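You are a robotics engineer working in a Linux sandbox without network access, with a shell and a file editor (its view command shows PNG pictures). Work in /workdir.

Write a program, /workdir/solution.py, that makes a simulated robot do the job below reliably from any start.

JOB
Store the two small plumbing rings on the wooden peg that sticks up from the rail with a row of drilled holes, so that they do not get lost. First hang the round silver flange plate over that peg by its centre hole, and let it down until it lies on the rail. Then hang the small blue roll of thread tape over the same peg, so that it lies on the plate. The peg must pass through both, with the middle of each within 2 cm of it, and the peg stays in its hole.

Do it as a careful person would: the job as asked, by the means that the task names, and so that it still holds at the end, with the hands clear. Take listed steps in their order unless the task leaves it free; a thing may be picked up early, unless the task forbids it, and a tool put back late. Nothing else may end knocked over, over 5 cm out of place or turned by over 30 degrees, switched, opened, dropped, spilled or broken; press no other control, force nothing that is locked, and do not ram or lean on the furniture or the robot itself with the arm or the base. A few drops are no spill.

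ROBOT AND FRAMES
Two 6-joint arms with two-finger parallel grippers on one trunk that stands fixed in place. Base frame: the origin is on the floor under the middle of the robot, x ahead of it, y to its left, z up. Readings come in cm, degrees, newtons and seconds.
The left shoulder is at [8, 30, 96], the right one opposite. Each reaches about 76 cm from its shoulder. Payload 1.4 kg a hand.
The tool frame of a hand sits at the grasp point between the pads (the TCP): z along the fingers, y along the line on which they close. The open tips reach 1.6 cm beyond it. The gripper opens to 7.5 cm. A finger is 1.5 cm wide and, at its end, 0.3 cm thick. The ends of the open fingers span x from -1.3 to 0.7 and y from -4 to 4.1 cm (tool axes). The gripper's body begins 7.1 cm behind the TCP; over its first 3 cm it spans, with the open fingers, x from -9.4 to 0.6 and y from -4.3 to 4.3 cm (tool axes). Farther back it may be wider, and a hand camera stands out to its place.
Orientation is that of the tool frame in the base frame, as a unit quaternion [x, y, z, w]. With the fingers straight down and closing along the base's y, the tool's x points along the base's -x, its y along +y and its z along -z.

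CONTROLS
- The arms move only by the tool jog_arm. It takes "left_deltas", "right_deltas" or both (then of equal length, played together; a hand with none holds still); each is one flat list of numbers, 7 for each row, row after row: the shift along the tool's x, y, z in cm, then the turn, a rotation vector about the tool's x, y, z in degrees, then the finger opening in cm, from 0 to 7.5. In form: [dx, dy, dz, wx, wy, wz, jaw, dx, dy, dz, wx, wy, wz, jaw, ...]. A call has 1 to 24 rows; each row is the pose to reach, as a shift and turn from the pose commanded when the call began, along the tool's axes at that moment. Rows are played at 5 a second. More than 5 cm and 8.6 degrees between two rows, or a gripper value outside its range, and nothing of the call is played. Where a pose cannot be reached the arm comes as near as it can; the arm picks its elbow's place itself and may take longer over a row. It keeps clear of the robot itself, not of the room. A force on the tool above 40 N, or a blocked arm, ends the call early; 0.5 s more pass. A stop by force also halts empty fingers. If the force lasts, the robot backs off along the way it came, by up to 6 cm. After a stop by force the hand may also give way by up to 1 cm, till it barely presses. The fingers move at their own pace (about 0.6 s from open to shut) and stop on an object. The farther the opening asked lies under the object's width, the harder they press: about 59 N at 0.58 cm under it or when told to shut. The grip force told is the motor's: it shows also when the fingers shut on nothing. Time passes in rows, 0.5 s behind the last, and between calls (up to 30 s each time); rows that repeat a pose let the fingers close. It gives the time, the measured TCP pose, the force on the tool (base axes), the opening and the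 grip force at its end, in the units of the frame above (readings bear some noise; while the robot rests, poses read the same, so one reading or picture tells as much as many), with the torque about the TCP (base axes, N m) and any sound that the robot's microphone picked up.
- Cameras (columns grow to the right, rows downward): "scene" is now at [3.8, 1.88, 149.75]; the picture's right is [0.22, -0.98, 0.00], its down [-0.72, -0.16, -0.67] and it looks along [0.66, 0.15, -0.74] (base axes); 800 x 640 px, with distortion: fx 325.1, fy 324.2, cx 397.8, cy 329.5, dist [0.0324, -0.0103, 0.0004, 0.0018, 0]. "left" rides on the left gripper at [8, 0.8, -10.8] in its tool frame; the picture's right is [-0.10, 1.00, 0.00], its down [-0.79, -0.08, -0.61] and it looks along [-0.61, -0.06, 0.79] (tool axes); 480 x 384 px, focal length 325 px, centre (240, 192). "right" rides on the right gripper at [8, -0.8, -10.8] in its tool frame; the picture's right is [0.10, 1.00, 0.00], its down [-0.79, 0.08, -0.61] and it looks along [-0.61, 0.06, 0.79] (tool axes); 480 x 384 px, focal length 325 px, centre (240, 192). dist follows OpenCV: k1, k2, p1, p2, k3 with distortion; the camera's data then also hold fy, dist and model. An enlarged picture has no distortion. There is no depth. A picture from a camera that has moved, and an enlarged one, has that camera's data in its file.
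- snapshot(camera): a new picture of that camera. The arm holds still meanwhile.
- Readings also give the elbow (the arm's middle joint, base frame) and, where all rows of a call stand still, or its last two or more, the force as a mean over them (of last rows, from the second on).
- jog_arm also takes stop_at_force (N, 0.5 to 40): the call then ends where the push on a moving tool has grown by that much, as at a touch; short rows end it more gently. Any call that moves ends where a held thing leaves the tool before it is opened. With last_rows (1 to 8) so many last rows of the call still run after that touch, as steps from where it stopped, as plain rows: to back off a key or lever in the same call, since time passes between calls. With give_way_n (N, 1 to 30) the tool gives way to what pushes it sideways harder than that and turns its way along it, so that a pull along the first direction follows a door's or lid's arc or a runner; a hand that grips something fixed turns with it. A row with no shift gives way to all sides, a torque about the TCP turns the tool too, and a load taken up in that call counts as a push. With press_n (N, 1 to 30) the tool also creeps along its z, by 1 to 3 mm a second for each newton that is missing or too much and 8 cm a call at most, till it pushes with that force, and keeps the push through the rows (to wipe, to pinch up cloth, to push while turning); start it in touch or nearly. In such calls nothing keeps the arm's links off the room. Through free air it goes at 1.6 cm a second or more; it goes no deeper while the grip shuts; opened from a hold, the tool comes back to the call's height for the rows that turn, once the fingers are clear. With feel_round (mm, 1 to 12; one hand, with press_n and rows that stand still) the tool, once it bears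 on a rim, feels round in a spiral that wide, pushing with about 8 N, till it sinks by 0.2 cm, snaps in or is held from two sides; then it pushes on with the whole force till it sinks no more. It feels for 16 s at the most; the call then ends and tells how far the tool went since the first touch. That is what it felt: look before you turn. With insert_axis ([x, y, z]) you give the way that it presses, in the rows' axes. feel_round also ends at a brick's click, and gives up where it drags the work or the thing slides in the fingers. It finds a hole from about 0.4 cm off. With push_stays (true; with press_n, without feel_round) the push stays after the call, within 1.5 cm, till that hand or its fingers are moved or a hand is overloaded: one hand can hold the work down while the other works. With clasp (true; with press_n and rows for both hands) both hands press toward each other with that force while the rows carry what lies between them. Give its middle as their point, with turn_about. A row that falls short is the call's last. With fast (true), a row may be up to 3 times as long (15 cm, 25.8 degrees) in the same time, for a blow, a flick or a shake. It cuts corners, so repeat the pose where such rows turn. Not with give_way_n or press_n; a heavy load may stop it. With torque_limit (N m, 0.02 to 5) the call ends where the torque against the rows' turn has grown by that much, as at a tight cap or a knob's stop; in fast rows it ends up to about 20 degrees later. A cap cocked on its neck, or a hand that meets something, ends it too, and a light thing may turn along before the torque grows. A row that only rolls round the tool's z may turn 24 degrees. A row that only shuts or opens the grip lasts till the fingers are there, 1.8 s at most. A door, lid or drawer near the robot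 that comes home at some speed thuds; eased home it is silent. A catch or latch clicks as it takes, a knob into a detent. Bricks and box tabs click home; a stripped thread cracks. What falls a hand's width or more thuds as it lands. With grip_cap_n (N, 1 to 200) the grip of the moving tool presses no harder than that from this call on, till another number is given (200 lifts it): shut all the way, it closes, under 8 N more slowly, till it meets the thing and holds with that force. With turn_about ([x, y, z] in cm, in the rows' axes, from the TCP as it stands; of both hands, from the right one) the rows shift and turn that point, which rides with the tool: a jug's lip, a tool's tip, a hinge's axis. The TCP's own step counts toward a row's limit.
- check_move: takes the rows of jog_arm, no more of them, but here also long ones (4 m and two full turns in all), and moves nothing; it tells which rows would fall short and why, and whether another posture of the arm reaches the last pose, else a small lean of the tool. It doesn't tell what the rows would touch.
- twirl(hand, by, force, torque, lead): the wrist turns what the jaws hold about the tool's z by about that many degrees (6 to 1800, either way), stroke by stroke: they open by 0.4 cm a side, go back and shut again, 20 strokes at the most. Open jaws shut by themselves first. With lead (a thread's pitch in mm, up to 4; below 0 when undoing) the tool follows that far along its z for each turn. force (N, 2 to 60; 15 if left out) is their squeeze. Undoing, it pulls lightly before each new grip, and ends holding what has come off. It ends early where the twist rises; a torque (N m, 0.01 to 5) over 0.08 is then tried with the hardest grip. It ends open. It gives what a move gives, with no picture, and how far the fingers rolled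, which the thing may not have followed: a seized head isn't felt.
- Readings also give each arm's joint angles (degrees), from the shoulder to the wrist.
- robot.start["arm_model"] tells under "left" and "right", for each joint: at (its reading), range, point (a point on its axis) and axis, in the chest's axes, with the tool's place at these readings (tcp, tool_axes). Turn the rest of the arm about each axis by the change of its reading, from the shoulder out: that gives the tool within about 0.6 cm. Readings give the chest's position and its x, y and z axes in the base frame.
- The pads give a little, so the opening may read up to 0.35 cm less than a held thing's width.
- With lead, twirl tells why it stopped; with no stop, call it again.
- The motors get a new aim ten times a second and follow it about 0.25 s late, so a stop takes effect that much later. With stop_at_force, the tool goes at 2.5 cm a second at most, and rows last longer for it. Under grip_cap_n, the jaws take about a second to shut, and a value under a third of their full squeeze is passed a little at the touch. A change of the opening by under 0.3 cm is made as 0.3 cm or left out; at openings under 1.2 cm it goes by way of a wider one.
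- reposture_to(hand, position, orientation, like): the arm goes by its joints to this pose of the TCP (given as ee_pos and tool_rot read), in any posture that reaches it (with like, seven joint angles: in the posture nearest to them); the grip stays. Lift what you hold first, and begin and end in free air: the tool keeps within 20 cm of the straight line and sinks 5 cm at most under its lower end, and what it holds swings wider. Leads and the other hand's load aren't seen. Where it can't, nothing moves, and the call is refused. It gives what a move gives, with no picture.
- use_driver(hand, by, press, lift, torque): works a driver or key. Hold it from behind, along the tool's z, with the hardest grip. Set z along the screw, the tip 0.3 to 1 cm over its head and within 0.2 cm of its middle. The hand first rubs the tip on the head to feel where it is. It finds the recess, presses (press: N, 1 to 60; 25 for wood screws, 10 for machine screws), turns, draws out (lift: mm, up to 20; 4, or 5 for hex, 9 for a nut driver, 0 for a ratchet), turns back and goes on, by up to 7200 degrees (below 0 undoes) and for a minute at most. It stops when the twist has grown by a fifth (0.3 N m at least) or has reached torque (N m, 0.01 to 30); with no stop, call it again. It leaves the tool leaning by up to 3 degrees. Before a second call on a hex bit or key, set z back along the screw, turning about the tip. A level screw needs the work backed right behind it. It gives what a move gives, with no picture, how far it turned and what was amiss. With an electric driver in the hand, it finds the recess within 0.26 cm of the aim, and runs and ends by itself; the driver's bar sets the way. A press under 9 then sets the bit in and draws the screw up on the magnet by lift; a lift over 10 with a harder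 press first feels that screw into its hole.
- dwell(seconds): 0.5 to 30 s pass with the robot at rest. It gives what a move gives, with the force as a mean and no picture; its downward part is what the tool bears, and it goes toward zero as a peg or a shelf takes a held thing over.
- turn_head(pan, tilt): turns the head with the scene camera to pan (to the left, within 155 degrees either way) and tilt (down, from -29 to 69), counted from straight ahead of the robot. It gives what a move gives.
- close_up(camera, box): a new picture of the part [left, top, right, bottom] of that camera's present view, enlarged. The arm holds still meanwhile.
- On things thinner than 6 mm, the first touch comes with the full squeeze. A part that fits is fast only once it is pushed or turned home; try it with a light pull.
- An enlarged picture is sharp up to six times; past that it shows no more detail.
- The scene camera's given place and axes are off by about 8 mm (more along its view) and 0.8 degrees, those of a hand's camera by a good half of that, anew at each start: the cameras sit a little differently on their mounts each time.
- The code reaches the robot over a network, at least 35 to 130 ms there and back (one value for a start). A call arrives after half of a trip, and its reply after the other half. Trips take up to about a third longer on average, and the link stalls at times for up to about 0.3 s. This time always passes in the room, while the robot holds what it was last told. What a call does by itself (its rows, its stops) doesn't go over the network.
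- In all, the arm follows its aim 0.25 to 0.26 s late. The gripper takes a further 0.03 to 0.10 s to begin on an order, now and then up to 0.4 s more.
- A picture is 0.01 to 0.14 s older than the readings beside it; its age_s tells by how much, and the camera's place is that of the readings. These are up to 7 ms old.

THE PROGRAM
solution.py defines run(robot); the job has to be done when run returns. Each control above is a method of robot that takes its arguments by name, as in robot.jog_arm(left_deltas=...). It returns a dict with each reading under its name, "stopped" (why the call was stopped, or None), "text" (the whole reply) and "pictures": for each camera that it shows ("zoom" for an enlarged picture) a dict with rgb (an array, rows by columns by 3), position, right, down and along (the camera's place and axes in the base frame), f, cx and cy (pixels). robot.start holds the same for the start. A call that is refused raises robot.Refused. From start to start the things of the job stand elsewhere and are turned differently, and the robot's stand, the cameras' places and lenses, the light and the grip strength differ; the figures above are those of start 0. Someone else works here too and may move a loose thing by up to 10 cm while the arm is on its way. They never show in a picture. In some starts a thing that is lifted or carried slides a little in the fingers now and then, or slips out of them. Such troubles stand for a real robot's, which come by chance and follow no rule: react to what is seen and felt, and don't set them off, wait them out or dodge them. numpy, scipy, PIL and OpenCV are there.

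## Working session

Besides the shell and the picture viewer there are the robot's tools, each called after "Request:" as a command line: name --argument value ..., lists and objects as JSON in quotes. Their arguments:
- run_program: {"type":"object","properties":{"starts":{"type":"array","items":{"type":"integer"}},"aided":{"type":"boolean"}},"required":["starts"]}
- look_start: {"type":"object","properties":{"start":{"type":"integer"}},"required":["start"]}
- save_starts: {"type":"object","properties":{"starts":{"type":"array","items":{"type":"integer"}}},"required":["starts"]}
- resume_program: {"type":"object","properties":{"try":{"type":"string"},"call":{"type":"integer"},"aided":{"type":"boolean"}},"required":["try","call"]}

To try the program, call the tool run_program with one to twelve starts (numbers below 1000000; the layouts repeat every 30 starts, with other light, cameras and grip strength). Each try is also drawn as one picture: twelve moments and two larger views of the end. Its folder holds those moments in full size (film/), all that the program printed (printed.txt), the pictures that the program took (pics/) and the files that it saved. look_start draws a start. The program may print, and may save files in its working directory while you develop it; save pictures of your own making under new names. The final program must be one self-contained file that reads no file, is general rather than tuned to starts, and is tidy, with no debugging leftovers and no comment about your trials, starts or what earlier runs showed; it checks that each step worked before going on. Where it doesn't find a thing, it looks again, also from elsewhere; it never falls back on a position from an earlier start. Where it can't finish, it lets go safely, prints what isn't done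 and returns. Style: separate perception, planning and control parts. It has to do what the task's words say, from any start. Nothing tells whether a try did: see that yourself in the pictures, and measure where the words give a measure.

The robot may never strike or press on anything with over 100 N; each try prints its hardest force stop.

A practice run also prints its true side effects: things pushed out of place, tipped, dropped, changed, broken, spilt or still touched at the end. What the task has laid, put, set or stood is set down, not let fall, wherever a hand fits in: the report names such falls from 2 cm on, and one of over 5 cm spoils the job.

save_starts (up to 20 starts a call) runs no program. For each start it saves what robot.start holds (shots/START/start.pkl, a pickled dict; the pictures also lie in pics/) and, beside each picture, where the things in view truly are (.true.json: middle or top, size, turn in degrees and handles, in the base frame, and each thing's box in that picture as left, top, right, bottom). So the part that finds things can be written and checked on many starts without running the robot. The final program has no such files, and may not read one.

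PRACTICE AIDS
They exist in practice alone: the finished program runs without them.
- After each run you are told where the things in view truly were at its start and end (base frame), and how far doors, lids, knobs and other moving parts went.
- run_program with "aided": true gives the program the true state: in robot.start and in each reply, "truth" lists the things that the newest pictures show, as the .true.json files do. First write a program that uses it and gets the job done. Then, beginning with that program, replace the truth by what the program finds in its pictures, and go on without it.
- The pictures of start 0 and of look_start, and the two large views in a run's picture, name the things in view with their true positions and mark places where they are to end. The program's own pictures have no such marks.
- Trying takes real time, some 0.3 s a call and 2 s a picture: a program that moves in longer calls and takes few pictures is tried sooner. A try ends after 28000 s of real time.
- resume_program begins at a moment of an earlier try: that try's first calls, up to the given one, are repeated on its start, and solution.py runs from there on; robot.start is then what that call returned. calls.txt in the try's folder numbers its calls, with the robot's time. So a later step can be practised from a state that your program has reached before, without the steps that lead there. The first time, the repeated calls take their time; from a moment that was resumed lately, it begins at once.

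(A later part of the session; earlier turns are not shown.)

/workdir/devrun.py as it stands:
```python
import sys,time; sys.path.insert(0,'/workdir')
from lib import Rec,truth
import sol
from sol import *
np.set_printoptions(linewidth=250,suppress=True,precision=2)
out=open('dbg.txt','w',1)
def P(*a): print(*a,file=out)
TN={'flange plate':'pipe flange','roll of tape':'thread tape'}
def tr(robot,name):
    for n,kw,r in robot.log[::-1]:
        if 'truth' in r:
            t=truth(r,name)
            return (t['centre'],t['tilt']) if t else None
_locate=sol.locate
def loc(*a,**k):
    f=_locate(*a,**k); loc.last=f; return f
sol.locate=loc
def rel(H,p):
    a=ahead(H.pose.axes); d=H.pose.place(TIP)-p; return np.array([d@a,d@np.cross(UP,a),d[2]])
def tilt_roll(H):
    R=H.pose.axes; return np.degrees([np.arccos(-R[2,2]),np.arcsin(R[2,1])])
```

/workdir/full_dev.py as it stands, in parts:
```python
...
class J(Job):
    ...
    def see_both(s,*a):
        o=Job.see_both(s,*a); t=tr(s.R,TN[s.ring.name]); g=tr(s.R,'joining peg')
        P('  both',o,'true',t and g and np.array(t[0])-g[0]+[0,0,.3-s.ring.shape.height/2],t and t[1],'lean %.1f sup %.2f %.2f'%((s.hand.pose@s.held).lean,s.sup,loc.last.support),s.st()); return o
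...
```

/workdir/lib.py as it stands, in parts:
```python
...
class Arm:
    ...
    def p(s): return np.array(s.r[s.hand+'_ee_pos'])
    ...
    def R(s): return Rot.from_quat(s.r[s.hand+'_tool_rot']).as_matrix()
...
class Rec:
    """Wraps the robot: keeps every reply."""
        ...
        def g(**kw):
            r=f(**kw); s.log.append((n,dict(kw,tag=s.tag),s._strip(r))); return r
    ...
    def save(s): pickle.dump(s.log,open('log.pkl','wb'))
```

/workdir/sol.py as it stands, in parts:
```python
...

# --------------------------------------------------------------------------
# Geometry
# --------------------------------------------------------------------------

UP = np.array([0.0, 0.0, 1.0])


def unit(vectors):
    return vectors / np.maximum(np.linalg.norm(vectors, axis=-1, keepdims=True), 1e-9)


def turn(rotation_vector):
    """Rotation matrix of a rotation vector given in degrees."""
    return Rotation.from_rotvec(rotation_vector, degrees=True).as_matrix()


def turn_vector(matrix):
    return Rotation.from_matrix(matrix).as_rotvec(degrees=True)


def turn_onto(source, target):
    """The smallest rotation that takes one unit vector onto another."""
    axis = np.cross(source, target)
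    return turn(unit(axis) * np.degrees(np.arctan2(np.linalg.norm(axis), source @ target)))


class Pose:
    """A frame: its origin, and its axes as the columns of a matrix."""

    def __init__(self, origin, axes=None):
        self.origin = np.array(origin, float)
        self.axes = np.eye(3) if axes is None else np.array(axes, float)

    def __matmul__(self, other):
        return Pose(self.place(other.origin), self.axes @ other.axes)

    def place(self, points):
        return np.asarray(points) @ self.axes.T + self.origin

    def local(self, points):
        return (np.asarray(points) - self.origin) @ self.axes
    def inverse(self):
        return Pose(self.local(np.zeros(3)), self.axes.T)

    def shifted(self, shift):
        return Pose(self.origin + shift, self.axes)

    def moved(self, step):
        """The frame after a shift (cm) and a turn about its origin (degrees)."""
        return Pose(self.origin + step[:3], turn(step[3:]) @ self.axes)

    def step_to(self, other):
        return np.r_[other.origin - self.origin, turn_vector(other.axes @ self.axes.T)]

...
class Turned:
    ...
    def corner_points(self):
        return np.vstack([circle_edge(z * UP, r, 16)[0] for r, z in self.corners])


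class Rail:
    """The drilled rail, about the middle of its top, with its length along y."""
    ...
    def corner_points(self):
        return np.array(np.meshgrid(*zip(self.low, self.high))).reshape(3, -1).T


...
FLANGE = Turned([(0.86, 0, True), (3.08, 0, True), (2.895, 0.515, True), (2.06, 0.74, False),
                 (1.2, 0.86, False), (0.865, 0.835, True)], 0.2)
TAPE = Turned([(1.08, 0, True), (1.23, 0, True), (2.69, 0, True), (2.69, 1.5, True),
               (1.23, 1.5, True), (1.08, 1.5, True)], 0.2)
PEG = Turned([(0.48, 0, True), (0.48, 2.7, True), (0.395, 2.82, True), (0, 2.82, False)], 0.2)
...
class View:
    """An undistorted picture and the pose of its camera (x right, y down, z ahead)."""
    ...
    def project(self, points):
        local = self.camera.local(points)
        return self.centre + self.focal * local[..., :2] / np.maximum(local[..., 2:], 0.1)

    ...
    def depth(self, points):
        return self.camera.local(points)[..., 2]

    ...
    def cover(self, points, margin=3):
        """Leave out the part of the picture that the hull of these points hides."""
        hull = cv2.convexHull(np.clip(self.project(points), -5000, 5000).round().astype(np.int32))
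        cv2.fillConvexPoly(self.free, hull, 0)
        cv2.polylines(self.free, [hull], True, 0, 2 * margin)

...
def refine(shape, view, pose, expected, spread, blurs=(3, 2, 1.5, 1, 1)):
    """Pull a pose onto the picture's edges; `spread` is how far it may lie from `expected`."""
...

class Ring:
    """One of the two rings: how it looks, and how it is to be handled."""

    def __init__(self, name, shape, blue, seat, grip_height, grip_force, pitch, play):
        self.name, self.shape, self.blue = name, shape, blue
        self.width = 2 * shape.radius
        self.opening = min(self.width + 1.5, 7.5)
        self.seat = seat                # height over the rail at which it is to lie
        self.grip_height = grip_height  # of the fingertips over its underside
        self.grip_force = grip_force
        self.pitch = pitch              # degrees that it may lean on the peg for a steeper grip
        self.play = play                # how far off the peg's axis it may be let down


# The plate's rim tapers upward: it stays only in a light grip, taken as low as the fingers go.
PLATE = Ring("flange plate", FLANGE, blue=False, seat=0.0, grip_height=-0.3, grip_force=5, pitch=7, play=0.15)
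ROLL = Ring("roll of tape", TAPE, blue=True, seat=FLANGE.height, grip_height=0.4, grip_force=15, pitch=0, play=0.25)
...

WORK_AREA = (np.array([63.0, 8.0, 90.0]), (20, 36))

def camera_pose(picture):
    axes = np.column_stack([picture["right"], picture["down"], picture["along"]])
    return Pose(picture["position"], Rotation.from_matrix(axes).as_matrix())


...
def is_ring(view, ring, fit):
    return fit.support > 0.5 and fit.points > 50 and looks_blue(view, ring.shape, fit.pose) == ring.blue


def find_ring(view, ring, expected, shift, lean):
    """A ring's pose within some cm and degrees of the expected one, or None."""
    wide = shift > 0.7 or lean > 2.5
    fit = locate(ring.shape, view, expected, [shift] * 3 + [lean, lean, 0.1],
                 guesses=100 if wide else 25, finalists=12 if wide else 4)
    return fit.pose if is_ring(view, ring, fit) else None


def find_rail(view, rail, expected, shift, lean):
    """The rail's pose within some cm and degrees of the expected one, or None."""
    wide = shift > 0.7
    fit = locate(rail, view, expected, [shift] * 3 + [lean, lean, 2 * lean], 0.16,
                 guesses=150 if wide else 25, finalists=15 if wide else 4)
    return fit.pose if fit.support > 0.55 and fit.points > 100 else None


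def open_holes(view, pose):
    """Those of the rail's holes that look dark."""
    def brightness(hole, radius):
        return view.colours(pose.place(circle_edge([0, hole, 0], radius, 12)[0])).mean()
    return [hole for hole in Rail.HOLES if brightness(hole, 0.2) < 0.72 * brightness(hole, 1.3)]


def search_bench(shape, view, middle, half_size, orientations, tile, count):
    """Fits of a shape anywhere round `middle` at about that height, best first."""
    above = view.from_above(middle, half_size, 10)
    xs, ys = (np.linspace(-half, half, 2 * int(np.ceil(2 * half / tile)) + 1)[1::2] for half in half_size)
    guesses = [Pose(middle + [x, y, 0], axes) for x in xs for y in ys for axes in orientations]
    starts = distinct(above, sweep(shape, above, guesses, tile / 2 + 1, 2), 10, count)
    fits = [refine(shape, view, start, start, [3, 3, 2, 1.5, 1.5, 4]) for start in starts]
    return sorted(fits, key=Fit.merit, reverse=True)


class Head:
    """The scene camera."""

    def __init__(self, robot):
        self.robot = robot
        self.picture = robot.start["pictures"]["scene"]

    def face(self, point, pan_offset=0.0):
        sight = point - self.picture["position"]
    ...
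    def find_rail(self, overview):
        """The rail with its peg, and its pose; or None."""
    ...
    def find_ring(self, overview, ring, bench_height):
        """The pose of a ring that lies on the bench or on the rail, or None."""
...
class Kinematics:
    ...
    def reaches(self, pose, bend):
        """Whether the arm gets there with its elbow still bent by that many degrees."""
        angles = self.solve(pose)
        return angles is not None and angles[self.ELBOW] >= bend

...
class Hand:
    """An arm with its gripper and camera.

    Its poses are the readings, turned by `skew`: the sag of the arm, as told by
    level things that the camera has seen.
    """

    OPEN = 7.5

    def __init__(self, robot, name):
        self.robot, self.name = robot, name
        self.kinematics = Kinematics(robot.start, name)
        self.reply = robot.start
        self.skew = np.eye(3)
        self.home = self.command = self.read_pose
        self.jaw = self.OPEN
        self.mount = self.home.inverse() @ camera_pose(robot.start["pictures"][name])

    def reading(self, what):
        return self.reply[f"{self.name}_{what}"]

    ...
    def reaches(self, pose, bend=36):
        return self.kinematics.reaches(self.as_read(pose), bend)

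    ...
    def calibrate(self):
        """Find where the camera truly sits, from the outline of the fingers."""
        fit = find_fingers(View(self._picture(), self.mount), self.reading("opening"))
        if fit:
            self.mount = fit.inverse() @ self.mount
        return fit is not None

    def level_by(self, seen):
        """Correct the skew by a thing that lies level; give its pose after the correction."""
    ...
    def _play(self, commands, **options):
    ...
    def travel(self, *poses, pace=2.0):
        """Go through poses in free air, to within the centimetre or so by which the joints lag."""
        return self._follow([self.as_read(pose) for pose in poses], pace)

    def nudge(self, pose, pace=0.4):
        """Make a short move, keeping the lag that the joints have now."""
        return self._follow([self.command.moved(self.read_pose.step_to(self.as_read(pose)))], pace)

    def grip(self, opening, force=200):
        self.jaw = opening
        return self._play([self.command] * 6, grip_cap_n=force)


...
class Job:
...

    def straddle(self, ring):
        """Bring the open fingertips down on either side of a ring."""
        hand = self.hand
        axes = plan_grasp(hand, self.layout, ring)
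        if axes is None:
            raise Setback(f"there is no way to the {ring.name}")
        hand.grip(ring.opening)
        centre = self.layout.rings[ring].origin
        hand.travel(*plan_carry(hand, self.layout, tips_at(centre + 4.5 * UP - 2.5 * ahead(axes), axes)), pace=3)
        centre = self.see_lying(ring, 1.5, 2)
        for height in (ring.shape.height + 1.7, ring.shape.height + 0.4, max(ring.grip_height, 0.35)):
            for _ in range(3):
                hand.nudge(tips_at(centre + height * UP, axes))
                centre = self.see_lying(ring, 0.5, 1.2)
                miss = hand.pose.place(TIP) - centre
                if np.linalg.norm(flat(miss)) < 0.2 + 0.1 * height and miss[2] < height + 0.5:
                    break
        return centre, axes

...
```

```bash
cd /workdir && python - <<'EOF'
s=open('src/p4_find.py').read()
old=s[s.index("class Ring:"):s.index("WORK_AREA")]
new='''class Ring:
    """One of the two rings, and the height over the rail at which it is to lie."""

    def __init__(self, name, shape, blue, seat):
        self.name, self.shape, self.blue, self.seat = name, shape, blue, seat
        self.width = 2 * shape.radius

    def hull(self, pose):
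        return pose.place(self.shape.corner_points())


PLATE = Ring("flange plate", FLANGE, blue=False, seat=0.0)
ROLL = Ring("roll of tape", TAPE, blue=True, seat=FLANGE.height)
RINGS = (PLATE, ROLL)

'''
s=s.replace(old,new)
old=s[s.index("class Head:"):]
new='''def search_ring(view, ring, bench_height, closer=None):
    """The pose of a ring anywhere on the bench or the rail, lying or leaning; or None.

    `closer` gives an enlarged view round a point, in which a find is checked.
    """
    middle, half_size = WORK_AREA
    leaning = [turn(heading * UP) @ turn([lean, 0, 0]) for heading in range(0, 360, 45) for lean in (18, 36)]
    for height, orientations in ((0, [np.eye(3)]), (Rail.HEIGHT, [np.eye(3)]), (1.5, leaning)):
        plane = np.r_[middle[:2], bench_height + height]
        fits = search_bench(ring.shape, view, plane, half_size, orientations, 12, 48, 1.5 if height != 1.5 else 8)
        for fit in [fit for fit in fits if is_ring(view, ring, fit)][:2]:
            if closer is None:
                return fit.pose
            close = closer(fit.pose.origin, 15)
            fit = refine(ring.shape, close, fit.pose, fit.pose, [2, 2, 2, 5, 5, 0.1], (4, 3, 2, 1.5, 1, 1))
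            if is_ring(close, ring, fit):
                return fit.pose
    return None


def search_rail(view, closer, known=None):
    """The rail with its peg, and its pose; or None. `known` is such a pair, for when rings hide the peg."""
    middle, half_size = WORK_AREA
    headings = [turn(angle * UP) for angle in range(-90, 90, 3)]
    fits = search_bench(Rail(), view, middle + Rail.HEIGHT * UP, half_size, headings, 24, 24, 1.5)
    fits = [fit for fit in fits if fit.support > 0.45 and len(open_holes(view, fit.pose)) >= 2]
    for fit in fits[:2]:
        close = closer(fit.pose.origin, 17)
        pose = refine(Rail(), close, fit.pose, fit.pose, [1, 1, 1, 1, 1, 1]).pose
        if known:
            return Rail(known[0].peg_hole * np.sign(known[1].axes[:, 1] @ pose.axes[:, 1])), pose
        pegs = [refine(PEG, close, foot, foot, [0.05] * 3 + [1] * 3, (2, 1.5, 1.5))
                for foot in (pose @ Pose([0, hole, 0]) for hole in Rail.HOLES)]
        best = int(np.argmax([peg.support for peg in pegs]))
        if pegs[best].support > 0.4:
            return Rail(Rail.HOLES[best]), pose
    return None


class Head:
    """The scene camera."""

    def __init__(self, robot):
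        self.robot = robot
        self.picture = robot.start["pictures"]["scene"]

    def face(self, point, pan_offset):
        sight = point - self.picture["position"]
        self.robot.turn_head(pan=float(np.degrees(np.arctan2(sight[1], sight[0])) + pan_offset),
                             tilt=float(np.degrees(np.arctan2(-sight[2], np.hypot(*sight[:2])))))
        self.picture = self.robot.snapshot(camera="scene")["pictures"]["scene"]

    def look(self, point, half_width):
        """An enlarged picture of `half_width` cm to either side of a point."""
        whole = View(self.picture, camera_pose(self.picture))
        half = np.minimum(whole.focal * half_width / whole.depth(point) * np.array([1, 0.8]), whole.size / 2)
        middle = np.clip(whole.project(point), half, whole.size - half)
        box = [float(n) for n in np.r_[middle - half, middle + half]]
        picture = self.robot.close_up(camera="scene", box=box)["pictures"]["zoom"]
        return View(picture, camera_pose(picture))
'''
s=s.replace(old,new)
s=s.replace("def search_bench(shape, view, middle, half_size, orientations, tile, count):","def search_bench(shape, view, middle, half_size, orientations, tile, count, lean):")
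s=s.replace("[3, 3, 2, 1.5, 1.5, 4]","[3, 3, 2, lean, lean, 4]")
open('src/p4_find.py','w').write(s)

open('src/p5_plan.py','w').write('''# --------------------------------------------------------------------------
# Planning
# --------------------------------------------------------------------------

TIP = np.array([0.5, 0.0, 1.6])
WIDE_OPEN = 7.5


class Grip:
    """A way of taking a ring from both sides."""

    def __init__(self, ring, height, force, press=0.0, tilt=None):
        self.ring, self.force = ring, force
        self.opening = min(ring.width + 1.5, WIDE_OPEN)
        self.height = height  # of the fingertips over the ring's underside
        self.press = press    # how far they are then pushed against what the ring lies on
        self.tilt = tilt      # of the tool; by default that with which it reaches the peg


# The plate's rim tapers upward, so on a flat top only a light grip at the very bottom holds it, and
# not surely. Standing on the narrower roll, it lets the fingers reach below its edge for a firm one.
LIGHT_GRIP = Grip(PLATE, height=0.3, force=7, press=1.4, tilt=36)
FIRM_GRIP = Grip(PLATE, height=-0.6, force=25)
ROLL_GRIP = Grip(ROLL, height=0.45, force=15)


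def heading_of(vector):
    return np.degrees(np.arctan2(vector[1], vector[0]))


def flat(vector):
    return vector * [1, 1, 0]


def ahead(axes):
    """The level direction in which a tilted tool points."""
    return unit(flat(axes[:, 2]))


def upright(pose):
    return Pose(pose.origin, turn_onto(pose.axes[:, 2], UP) @ pose.axes)


def tool_axes(heading, tilt, normal=UP):
    """Fingers tilted from straight down toward a heading, closing within the plane of that normal."""
    along = turn(heading * UP) @ turn([0, -tilt, 0]) @ -UP
    across = unit(np.cross(normal, along))
    return np.column_stack([np.cross(across, along), across, along])


def tips_at(point, axes):
    """The tool's pose that puts the middle between the fingertips at a point."""
    return Pose(point - axes @ TIP, axes)


def holding_at(point, axes, held):
    """The tool's pose that puts the middle of a held ring's underside at a point."""
    return Pose(point - axes @ held.origin, axes)


def pointing_at(hand, point, tilt):
    """The pose with the fingertips at a point, and the hand in line with its shoulder."""
    return tips_at(point, tool_axes(heading_of(point - hand.kinematics.shoulder), tilt))


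def least_tilt(hand, point):
    """The least tilt of the tool with which the fingertips reach a point with ease."""
    return next((tilt for tilt in range(30, 62, 2) if hand.reaches(pointing_at(hand, point, tilt), 38)), 62)


def hand_points(opening):
    """Points on the outside of the fingers, the gripper's body and the camera, in the tool's frame."""
    points = []
    for z, far, thickness in ((1.6, -0.5, 0.25), (0.2, -1.8, 0.45), (-1.2, -3.0, 0.75), (-2.9, -4.5, 1.45),
                              (-4.3, -5.5, 2.05), (-7.1, -9.4, 2.5)):
        points += [(x, side * (opening / 2 + y), z)
                   for x in np.linspace(0.55, far, 3) for y in (0, thickness) for side in (-1, 1)]
    camera = np.array(np.meshgrid(*[(-1.5, 0, 1.5)] * 3)).reshape(3, -1).T - [0, 0, 1]
    return np.vstack([points, camera @ turn([0, -37.5, 0]).T + [8, 0, -10.8]])


class Layout:
    """Where the things are, as the hands see them."""

    def __init__(self, rail, rail_pose):
        self.rail, self.rail_pose = rail, rail_pose
        self.rings = {}

    @property
    def peg(self):
        return self.rail_pose.place(self.rail.peg_foot)

    @property
    def bench_height(self):
        return self.peg[2] - Rail.HEIGHT

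    def seat(self, ring):
        return Pose(self.peg + ring.seat * UP)

    def is_seated(self, ring, pose):
        offset = pose.origin - self.seat(ring).origin
        return np.hypot(*offset[:2]) < 1.0 and abs(offset[2]) < 0.4 and pose.lean < 10

    @property
    def plate_is_on_roll(self):
        if PLATE not in self.rings or ROLL not in self.rings:
            return False
        plate, roll = self.rings[PLATE], self.rings[ROLL]
        return np.linalg.norm(flat(plate.origin - roll.origin)) < 2.5 and plate.lean < 8

    def clearance(self, points, ignored=()):
        """The least distance from points to the rail, the peg and the rings."""
        def to_cylinder(shape, pose):
            local = pose.local(points)
            return np.maximum(np.hypot(*local[:, :2].T) - shape.radius, local[:, 2] - shape.height)
        local = self.rail_pose.local(points)
        gaps = [np.maximum(self.rail.low - local, local - self.rail.high).max(axis=1), to_cylinder(PEG, Pose(self.peg))]
        gaps += [to_cylinder(ring.shape, pose) for ring, pose in self.rings.items() if ring not in ignored]
        return np.min(gaps)


def plan_grasp(hand, layout, grip):
    """The tool's axes for a grip: within reach and clear of the other things; or None."""
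    lying = layout.rings[grip.ring]
    point = lying.place(grip.height * UP)
    radial = heading_of(point - hand.kinematics.shoulder)
    wanted = grip.tilt or least_tilt(hand, layout.peg + (PEG.height + 1.5) * UP)
    ignored = RINGS if grip is FIRM_GRIP else [grip.ring]
    points, options = hand_points(grip.opening), []
    for offset in range(-45, 46, 5):
        for tilt in range(32, 51, 2):
            pose = tips_at(point, tool_axes(radial + offset, tilt, lying.axes[:, 2]))
            gap = layout.clearance(pose.place(points), ignored)
            if gap > -0.2:
                cost = abs(offset) / 10 + abs(tilt - wanted) / 3 + 8 * abs(pose.axes[2, 1]) + 5 * max(1.3 - gap, 0)
                options.append((cost, pose))
    for _, pose in sorted(options, key=lambda option: option[0]):
        if hand.reaches(pose, 40) and hand.reaches(pose.shifted(2 * UP), 33):
            return pose.axes
    return None


def plan_holding(hand, held, point):
    """The tool's axes that bring a held ring to a point as level as the arm's reach allows; or None."""
    level = turn_onto((hand.pose @ held).axes[:, 2], UP) @ hand.pose.axes
    level = turn((heading_of(point - hand.kinematics.shoulder) - heading_of(level[:, 2])) * UP) @ level
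    tilt = np.degrees(np.arccos(-level[2, 2]))
    pitch = max(least_tilt(hand, point), min(tilt, 54)) - tilt
    if abs(pitch) > 16 or abs(level[2, 1]) > 0.2:
        return None
    return turn(pitch * np.cross(ahead(level), UP)) @ level


def is_good_spot(hands, layout, ring, spot, front):
    """Whether the hands can work on a ring at a spot, clear of the rest and well in from `front`."""
    if spot[0] < front + 2.5:
        return False
    for hand in hands:
        pose = pointing_at(hand, spot + 0.5 * UP, 46)
        points = np.vstack([pose.place(hand_points(WIDE_OPEN)), PLATE.hull(Pose(spot))])
        if layout.clearance(points, [ring]) < 1.3 or not hand.reaches(pose.shifted(2 * UP), 38):
            return False
    return True


def plan_spot(hands, layout, ring, near, front):
    """A good spot on the bench for a ring, close to a point and to where the ring was; or None."""
    was = layout.rings[ring].origin
    spots = [np.r_[near[:2] + [x, y], layout.bench_height] for x in range(-14, 15) for y in range(-14, 15)]

    def cost(spot):
        return 2 * np.linalg.norm(spot - near) + np.linalg.norm(spot - was) + 2 * max(front + 5 - spot[0], 0)
    return next((spot for spot in sorted(spots, key=cost) if is_good_spot(hands, layout, ring, spot, front + 0.7)), None)


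def plan_carry(hand, layout, goal, ring=None, held=None):
    """Poses from where the hand is to a goal: up first, but no higher than the things on the way need."""
    start, points = hand.pose, hand_points(hand.reading("opening"))
    if ring:
        points = np.vstack([points, ring.hull(held)])
    for lift in np.arange(1.5, 12, 0.5):
        raised = start.shifted(lift * UP)
        over = goal.shifted(max(raised.origin[2] - goal.origin[2], 0) * UP)
        way = [raised.moved(raised.step_to(over) * share) for share in np.linspace(0, 1, 25)]
        gaps = [layout.clearance(pose.place(points), [ring]) for pose in way]
        if min(gaps) > min(2.0, gaps[-1] - 0.1) and raised.place(TIP)[2] > layout.bench_height + 2.5:
            break
    return raised, over, goal
''')

s=open('src/p6_arm.py').read()
s=s.replace("    OPEN = 7.5\n\n","").replace("self.OPEN","WIDE_OPEN")
s=s.replace("return self._play([self.command] * 6, grip_cap_n=force)","return self._play([self.command] * 3, grip_cap_n=force)")
open('src/p6_arm.py','w').write(s)

open('src/p7_job.py','w').write('''# --------------------------------------------------------------------------
# Control: the job
# --------------------------------------------------------------------------

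class Setback(Exception):
    """A step did not work; the hand is to let go safely and look again."""


class Job:
    def __init__(self, robot):
        self.head = Head(robot)
        self.left, self.right = Hand(robot, "left"), Hand(robot, "right")
        self.hand = self.left
        self.layout = None
        self.front = np.inf           # the nearest x at which the bench is known to bear a ring
        self.stored = []              # the rings last seen in their places on the peg
        self.ring = self.held = None  # the ring in the fingers, and its pose in the tool's frame

    # ---- getting about

    def go(self, goal, pace=3.0):
        way = plan_carry(self.hand, self.layout, goal, self.ring, self.held) if self.layout else [goal]
        self.hand.travel(*way, pace=pace)

    def park(self):
        rest = Pose(self.hand.home.origin + [3, 0, 12], tool_axes(0, 25))
        if np.linalg.norm(self.hand.pose.origin - rest.origin) > 3:
            if self.hand.pose.origin[0] < rest.origin[0] + 2:
                self.hand.travel(rest, pace=3)
            else:
                self.go(rest)

    def use(self, hand):
        if hand is not self.hand:
            self.park()
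            self.hand = hand
            self.park()
        if not hand.calibrated:
            hand.calibrate()

    # ---- looking round

    def survey(self):
        """Find the rail and the rings with the scene camera, and check them against the hand's."""
        self.use(self.left)
        self.park()
        overview = self.head.look(WORK_AREA[0], 45)
        found = search_rail(overview, self.head.look, self.layout and (self.layout.rail, self.layout.rail_pose))
        if found is None:
            raise Setback("the rail with the peg is not to be seen")
        self.layout = layout = Layout(found[0], upright(found[1]))
        rings = {ring: search_ring(overview, ring, layout.bench_height, self.head.look) for ring in RINGS}
        peg = layout.peg
        self.inspect(1.5, 2.5)
        for ring, pose in rings.items():
            if pose is not None and ring not in self.stored:
                layout.rings[ring] = Pose(pose.origin + layout.peg - peg, pose.axes if pose.lean > 10 else None)
                self.front = min(self.front, layout.rings[ring].origin[0])
        plate = layout.rings.get(PLATE)
        if ROLL not in layout.rings and plate and 0.7 < plate.origin[2] - layout.bench_height < 2.5:
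            layout.rings[ROLL] = Pose(np.r_[plate.origin[:2], layout.bench_height])

    def see_rail(self, view, shift, lean):
        for ring in self.stored:
            view.cover(ring.hull(self.layout.seat(ring)))
        seen = find_rail(view, self.layout.rail, self.layout.rail_pose, shift, lean)
        if seen is None:
            raise Setback("the rail is not where it was")
        self.layout.rail_pose = self.hand.level_by(seen)

    def inspect(self, shift, lean):
        """Look at the peg from close by, and note which rings lie in their places on it."""
        hand, layout = self.hand, self.layout
        pose = pointing_at(hand, layout.peg + (PEG.height + 2) * UP, 47)
        self.go(pose.shifted(-7 * ahead(pose.axes)))
        self.see_rail(hand.look(), shift, lean)
        view, self.stored = hand.look(), []
        for ring in RINGS[::-1]:
            seen = find_ring(view, ring, layout.seat(ring), 0.4, 1.5)
            if seen is not None and layout.is_seated(ring, seen):
                layout.rings[ring] = seen
                self.stored.append(ring)
                view.cover(ring.hull(seen))

    def see_lying(self, ring, shift, lean):
        view, expected = self.hand.look(), self.layout.rings[ring]
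        seen = find_ring(view, ring, expected, shift, lean) or find_ring(view, ring, expected, 1.5, 12)
        if seen is None:
            raise Setback(f"the {ring.name} is not where it was")
        if seen.lean < 7:
            seen = self.hand.level_by(seen)
        self.layout.rings[ring] = seen
        return seen

    def holds(self, ring):
        return abs(self.hand.reading("opening") - ring.width + 0.15) < 0.3

    def see_held(self):
        """Find how the ring sits in the fingers now; give the view, with the ring masked out."""
        ring, hand = self.ring, self.hand
        if not self.holds(ring):
            raise Setback(f"the {ring.name} has slipped out of the fingers")
        view, expected = hand.look(), hand.pose @ self.held
        seen = find_ring(view, ring, expected, 0.3, 2) or find_ring(view, ring, expected, 0.7, 10)
        if seen is None:
            raise Setback(f"the {ring.name} is not to be seen between the fingers")
        self.held = hand.pose.inverse() @ seen
        view.cover(ring.hull(seen))
        return view

    def see_over_peg(self, shift=0.4, lean=1.0):
        """Where the held ring is, counted from the foot of the peg."""
        self.see_rail(self.see_held(), shift, lean)
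        return self.hand.pose.place(self.held.origin) - self.layout.peg

    # ---- taking a ring and setting it down

    def straddle(self, grip):
        """Bring the open fingertips down on either side of a ring; give the tool's axes."""
        hand, ring = self.hand, grip.ring

        def plan():
            axes = plan_grasp(hand, self.layout, grip)
            if axes is None:
                raise Setback(f"there is no way to the {ring.name}")
            return axes

        axes = plan()
        hand.grip(grip.opening)
        self.go(tips_at(self.layout.rings[ring].origin + 4.5 * UP - 2.5 * ahead(axes), axes))
        lying, axes = self.see_lying(ring, 1.5, 2), plan()
        for height, play in ((ring.shape.height + 1.7, 0.45), (ring.shape.height + 0.4, 0.3), (grip.height, 0.25)):
            for _ in range(4):
                hand.nudge(tips_at(lying.place(height * UP), axes))
                lying = self.see_lying(ring, 0.5, 1.2)
                miss = lying.local(hand.pose.place(TIP)) - height * UP
                if np.linalg.norm(flat(miss)) < play and miss[2] < play + 0.1:
                    break
        if np.linalg.norm(flat(miss)) > 0.7 or miss[2] > 0.7:
            raise Setback(f"the fingers do not get round the {ring.name}")
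        return axes

    def seize(self, grip):
        """Try once to take a ring and lift it; tell whether it came along."""
        hand, ring = self.hand, grip.ring
        axes = self.straddle(grip)
        lying = self.layout.rings[ring]
        press = grip.press * (UP + 0.6 * ahead(axes))
        if grip.press:
            hand.nudge(tips_at(lying.place(grip.height * UP) - press, axes))
        hand.grip(ring.width + 0.45)
        hand.grip(ring.width - 1.2, grip.force)
        closed = self.holds(ring)
        self.held = hand.pose.inverse() @ lying
        hand.nudge(hand.pose.shifted(2.6 * UP + press), pace=0.3)
        if not (closed and self.holds(ring)):
            hand.grip(grip.opening)
            return False
        self.ring = ring
        self.see_held()
        return True

    def take(self, grip):
        if not any(self.seize(grip) for _ in range(5)):
            raise Setback(f"the {grip.ring.name} does not stay in the fingers")

    def put_down(self, point, axes):
        """Carry the held ring to a point, and let go of it there."""
        hand = self.hand
        lean = Pose(point, axes @ self.held.axes).lean
        point = point + self.ring.shape.radius * np.sin(np.radians(lean)) * UP
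        self.go(holding_at(point + 2 * UP, axes, self.held), pace=1.2)
        for _ in range(3):
            if not self.holds(self.ring):
                raise Setback(f"the {self.ring.name} has slipped out of the fingers")
            if hand.pose.place(self.held.origin)[2] < point[2] + 0.4:
                break
            hand.nudge(holding_at(point - 0.3 * UP, axes, self.held))
        self.release()

    def release(self):
        hand = self.hand
        self.layout.rings[self.ring] = upright(hand.pose @ self.held)
        hand.grip(min(self.ring.width + 1.5, WIDE_OPEN))
        self.ring = None
        hand.nudge(hand.pose.shifted(3.5 * UP))

    def move(self, grip, hand, point):
        self.use(hand)
        self.take(grip)
        axes = plan_holding(hand, self.held, point + 2 * UP)
        if axes is None:
            raise Setback(f"the {grip.ring.name} sits askew in the fingers")
        self.put_down(point, axes)

    # ---- hanging it over the peg

    def hang(self):
        hand, layout, ring = self.hand, self.layout, self.ring
        axes = plan_holding(hand, self.held, layout.peg + (PEG.height + 1.5) * UP)
        if axes is None:
            raise Setback(f"the {ring.name} sits askew in the fingers")

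        def over_peg(height, short=0.0):
            return holding_at(layout.peg + height * UP - short * ahead(axes), axes, self.held)

        self.go(over_peg(PEG.height + 2.3, 7.5), pace=1.5)
        self.see_over_peg(1.2, 2)
        hand.travel(over_peg(PEG.height + 2.3), pace=1)
        offset = self.see_over_peg()
        for _ in range(4):
            if np.linalg.norm(flat(offset)) < 0.2:
                break
            hand.nudge(over_peg(PEG.height + 1.6))
            offset = self.see_over_peg()
        for _ in range(10):
            hand.nudge(over_peg(max(offset[2] - 1.1, ring.seat - 0.1)))
            offset = self.see_over_peg()
            lowest = min(ring.hull(hand.pose @ self.held)[:, 2].min(), hand.pose.place(TIP)[2] - 0.2)
            if lowest < layout.peg[2] + ring.seat + 0.2:
                break
        else:
            raise Setback(f"the {ring.name} does not go down the peg")
        self.release()

    # ---- the steps of the job

    def nearest_hand(self, ring):
        left, right = (least_tilt(hand, self.layout.rings[ring].origin + UP) for hand in (self.left, self.right))
        return self.left if left <= max(right, 44) else self.right

    def shift_roll(self, hands, near):
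        spot = plan_spot(hands, self.layout, ROLL, near, self.front)
        if spot is None:
            raise Setback(f"there is no room for the {ROLL.name}")
        self.move(ROLL_GRIP, self.nearest_hand(ROLL), spot)
        self.see_lying(ROLL, 1.0, 2)

    def stand_plate_on_roll(self):
        layout, hand = self.layout, self.nearest_hand(PLATE)
        plate, roll = layout.rings[PLATE], layout.rings[ROLL]
        touching = np.linalg.norm(flat(plate.origin - roll.origin)) < 5.9
        if not touching and (roll.lean > 7 or not is_good_spot({hand, self.left}, layout, ROLL, roll.origin, self.front)):
            self.shift_roll({hand, self.left}, plate.origin)
        self.move(LIGHT_GRIP, hand, layout.rings[ROLL].place(TAPE.height * UP))

    def store(self, grip):
        self.use(self.left)
        self.take(grip)
        self.hang()
        self.stored.append(grip.ring)
        self.inspect(0.6, 1.5)
        if grip.ring not in self.stored:
            raise Setback(f"the {grip.ring.name} does not lie in its place")

    def work(self):
        self.survey()
        for ring in RINGS:
            if ring not in self.layout.rings:
                raise Setback(f"the {ring.name} is not to be seen")
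        if not self.stored:
            if not self.layout.plate_is_on_roll:
                self.stand_plate_on_roll()
            self.store(FIRM_GRIP)
        if ROLL not in self.stored:
            if plan_grasp(self.left, self.layout, ROLL_GRIP) is None:
                self.shift_roll({self.left, self.right}, self.layout.rings[ROLL].origin)
            self.store(ROLL_GRIP)

    def let_go(self):
        """Set down whatever the hand still holds."""
        hand, ring = self.hand, self.ring
        if ring and self.holds(ring):
            offset = hand.pose.place(self.held.origin) - self.layout.peg
            spot = plan_spot([hand], self.layout, ring, self.layout.rings[ring].origin, self.front)
            if spot is None or (np.hypot(*offset[:2]) < 0.8 and offset[2] < PEG.height - 0.5):
                self.release()
            else:
                axes = plan_holding(hand, self.held, spot + 2 * UP)
                self.put_down(spot, hand.pose.axes if axes is None else axes)
        self.ring = None
        hand.grip(WIDE_OPEN)
''')
s=open('src/p6_arm.py').read()
s=s.replace("        self.mount = self.home","        self.calibrated = False\n        self.mount = self.home")
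s=s.replace("""            self.mount = fit.inverse() @ self.mount
        return fit is not None
""","""            self.mount, self.calibrated = fit.inverse() @ self.mount, True
""")
open('src/p6_arm.py','w').write(s)
EOF
python build.py
cat > devjob.py <<'EOF'
from devrun import *
import traceback
class J(Job):
    def __init__(s,robot): Job.__init__(s,robot); s.R=robot; s.V=True
    def st(s): H=s.hand; return f"{H.name[0]} t{H.reply['time']:.0f} tr{tilt_roll(H).round(0)} op{H.reading('opening')} {H.reading('gripper_force')}N el{H.reading('joint angles')[3]:.0f}"
    def tt(s): 
        o=[]
        for n in TN.values():
            t=tr(s.R,n); o.append(f"{t[0]}{t[1] or ''}" if t else '-')
        return ' '.join(o)
    def survey(s):
        s.R.tag='survey'; Job.survey(s); P('survey',[(p.origin.round(1),round(p.lean)) for p in s.layout.rings.values()],s.tt())
    def straddle(s,grip):
        s.R.tag='straddle'; n=len(s.R.log)
        try: return Job.straddle(s,grip)
        finally: s.rel=rel(s.hand,s.layout.rings[grip.ring].origin); s.n=(len(s.R.log)-n)//2
    def seize(s,grip):
        ok=Job.seize(s,grip); P('seize',grip.ring.name[:4],grip.force,s.n,s.rel,ok,s.st(),ok and rel(s.hand,s.hand.pose.place(s.held.origin)) ,'') if False else P('seize',grip.ring.name[:4],grip.force,s.n,s.rel,rel(s.hand,s.hand.pose.place(s.held.origin)) if ok else 'FAIL',s.st()); return ok
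    def put_down(s,p,a):
        s.R.tag='put'; Job.put_down(s,p,a); P('put',p.round(1),s.st(),s.tt())
    def see_over_peg(s,*a):
        s.R.tag='hang'
        o=Job.see_over_peg(s,*a); t=tr(s.R,TN[s.ring.name]); g=tr(s.R,'joining peg')
        if s.V: P('  both',o,'true',t and g and np.array(t[0])-g[0]+[0,0,.3-s.ring.shape.height/2],t and t[1],'lean %.0f sup %.2f'%((s.hand.pose@s.held).lean,loc.last.support),s.st())
        return o
    def inspect(s,*a):
        s.R.tag='inspect'; Job.inspect(s,*a); 
        if s.stored: P('inspect',[(r.name[:4],s.layout.rings[r].origin-s.layout.peg) for r in s.stored],round(loc.last.support,2))
def drive(robot,cls=J,rounds=12):
    robot=Rec(robot)
    try:
        j=cls(robot)
        for k in range(rounds):
            try: j.work(); break
            except Setback as e:
                P('SETBACK',e,j.st(),j.tt())
                try: j.let_go()
                except Setback as e: P('SETBACK2',e); j.let_go()
        j.park(); P('END',j.st(),j.tt())
    finally: robot.save()
EOF
sed -i 's/ok=Job.seize(s,grip); P(.*if False else P(/ok=Job.seize(s,grip); P(/' devjob.py
cat > solution.py <<'EOF'
import sys; sys.path.insert(0,'/workdir')
from devjob import *
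def run(robot): drive(robot)
EOF
python -c "
import sol,numpy as np
print(sol.tool_axes(-20,40).round(3)); print((sol.turn(-20*sol.UP)@sol.turn([0,140,0])).round(3))"; grep -n "def seize" -A1 devjob.py
```

```text
[[-0.72   0.342  0.604]
 [ 0.262  0.94  -0.22 ]
 [-0.643 -0.    -0.766]]
[[-0.72   0.342  0.604]
 [ 0.262  0.94  -0.22 ]
 [-0.643  0.    -0.766]]
17:    def seize(s,grip):
18-        ok=Job.seize(s,grip); P('seize',grip.ring.name[:4],grip.force,s.n,s.rel,rel(s.hand,s.hand.pose.place(s.held.origin)) if ok else 'FAIL',s.st()); return ok
```

Request:
run_program --starts '[48,34]' --aided true

```text
start 48: the program ran to its end; ended at 1185 s after 835 calls; force stops 0; side effects: none; picture: runs/023_start48/film.png
truly, at the start (base frame, cm): pipe flange middle [60.0, -5.0, 90.5], turned 0.0 degrees; fitter's bench top top [98.0, -5.0, 90.0], turned 90.0 degrees; thread tape middle [58.7, 5.6, 90.7], turned 44.0 degrees; shelf pin middle [60.0, -30.0, 90.8], turned 178.0 degrees; sanding disc middle [60.5, 22.0, 90.1], turned 0.0 degrees; wood glue bottle middle [63.0, 37.0, 98.4], turned 60.0 degrees; shelf pin middle [64.3, -22.4, 90.8], turned -163.0 degrees; hardware tray middle [66.0, -35.0, 91.5], turned 90.0 degrees; cup hinge middle [67.5, -27.3, 91.1], turned -177.0 degrees; cup hinge middle [67.4, -35.4, 91.1], turned -171.0 degrees; shelf pin middle [68.3, -22.5, 90.8], turned -171.0 degrees; shelf pin middle [71.7, -22.4, 90.8], turned -165.0 degrees; cabinet knob middle [70.8, -42.3, 91.7], turned 95.0 degrees; joining peg middle [70.0, 13.5, 93.7], turned 0.0 degrees; dowelled rail middle [70.0, 11.0, 91.7], turned 90.0 degrees; cabinet knob middle [71.2, -46.8, 91.7], turned 110.0 degrees
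truly, at the end (base frame, cm): pipe flange middle [55.3, -14.9, 90.5], turned 1.0 degrees; fitter's bench top top [98.0, -5.0, 90.0], turned 90.0 degrees; thread tape middle [62.0, -2.7, 90.7], turned 41.0 degrees; shelf pin middle [59.9, -30.1, 90.8], turned 179.0 degrees; sanding disc middle [60.5, 22.0, 90.1], turned 0.0 degrees; wood glue bottle middle [63.0, 37.0, 98.4], turned 60.0 degrees; shelf pin middle [64.2, -22.4, 90.8], turned -163.0 degrees; cabinet knob middle [62.3, -42.0, 91.7], turned 66.0 degrees; hardware tray middle [65.9, -35.1, 91.5], turned 90.0 degrees; cabinet knob middle [61.7, -46.9, 91.7], turned 70.0 degrees; cup hinge middle [67.4, -27.3, 91.1], turned -177.0 degrees; cup hinge middle [67.3, -35.4, 91.1], turned -171.0 degrees; shelf pin middle [68.2, -22.6, 90.8], turned -170.0 degrees; sanding disc middle [63.0, 51.0, 90.1], turned 0.0 degrees; cabinet knob middle [66.4, -47.2, 91.7], turned 84.0 degrees; shelf pin middle [71.6, -22.5, 90.8], turned -165.0 degrees
truly, parts that move: hinge stile screw slides from 0 (shut) to 14 (open) mm: 0 at the start, 0 to 0 on the way, 0 at the end

start 34: the program ran to its end; ended at 498 s after 371 calls; force stops 0; side effects: none; picture: runs/023_start34/film.png
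truly, at the start (base frame, cm): pipe flange middle [55.0, 0.0, 90.5], turned 0.0 degrees; fitter's bench top top [93.0, 0.0, 90.0], turned 90.0 degrees; thread tape middle [50.7, 11.8, 90.7], turned 128.0 degrees; sanding disc middle [55.5, 27.0, 90.1], turned 0.0 degrees; shelf pin middle [55.0, -25.0, 90.8], turned 178.0 degrees; cabinet knob middle [57.3, -37.0, 91.7], turned 65.0 degrees; hardware tray middle [61.0, -30.0, 91.5], turned 90.0 degrees; wood glue bottle middle [58.0, 42.0, 98.4], turned 60.0 degrees; shelf pin middle [59.3, -17.4, 90.8], turned -163.0 degrees; cabinet knob middle [61.8, -37.4, 91.7], turned 93.0 degrees; cup hinge middle [62.4, -30.4, 91.1], turned -171.0 degrees; cup hinge middle [62.5, -22.3, 91.1], turned -177.0 degrees; shelf pin middle [63.3, -17.5, 90.8], turned -171.0 degrees; cabinet knob middle [65.8, -37.3, 91.7], turned 95.0 degrees; joining peg middle [65.0, 18.5, 93.7], turned 0.0 degrees; dowelled rail middle [65.0, 16.0, 91.7], turned 90.0 degrees
truly, at the end (base frame, cm): pipe flange middle [64.7, 18.7, 93.8], turned 21.0 degrees; fitter's bench top top [93.0, 0.0, 90.0], turned 90.0 degrees; thread tape middle [65.0, 18.6, 95.0], turned 152.0 degrees; shelf pin middle [55.0, -25.0, 90.8], turned 178.0 degrees; sanding disc middle [55.5, 27.0, 90.1], turned 0.0 degrees; cabinet knob middle [57.3, -37.0, 91.7], turned 65.0 degrees; hardware tray middle [61.0, -30.0, 91.5], turned 90.0 degrees; shelf pin middle [59.3, -17.4, 90.8], turned -163.0 degrees; cabinet knob middle [61.8, -37.4, 91.7], turned 93.0 degrees; cup hinge middle [62.4, -30.4, 91.1], turned -171.0 degrees; cup hinge middle [62.5, -22.3, 91.1], turned -177.0 degrees; joining peg middle [65.0, 18.5, 93.7], turned 1.0 degrees; shelf pin middle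 [63.3, -17.5, 90.8], turned -171.0 degrees; dowelled rail middle [65.0, 16.0, 91.7], turned 90.0 degrees; cabinet knob middle [65.8, -37.3, 91.7], turned 95.0 degrees; shelf pin middle [66.7, -17.4, 90.8], turned -165.0 degrees
truly, parts that move: hinge stile screw slides from 0 (shut) to 14 (open) mm: 0 at the start, 0 to 0 on the way, 0 at the end
```

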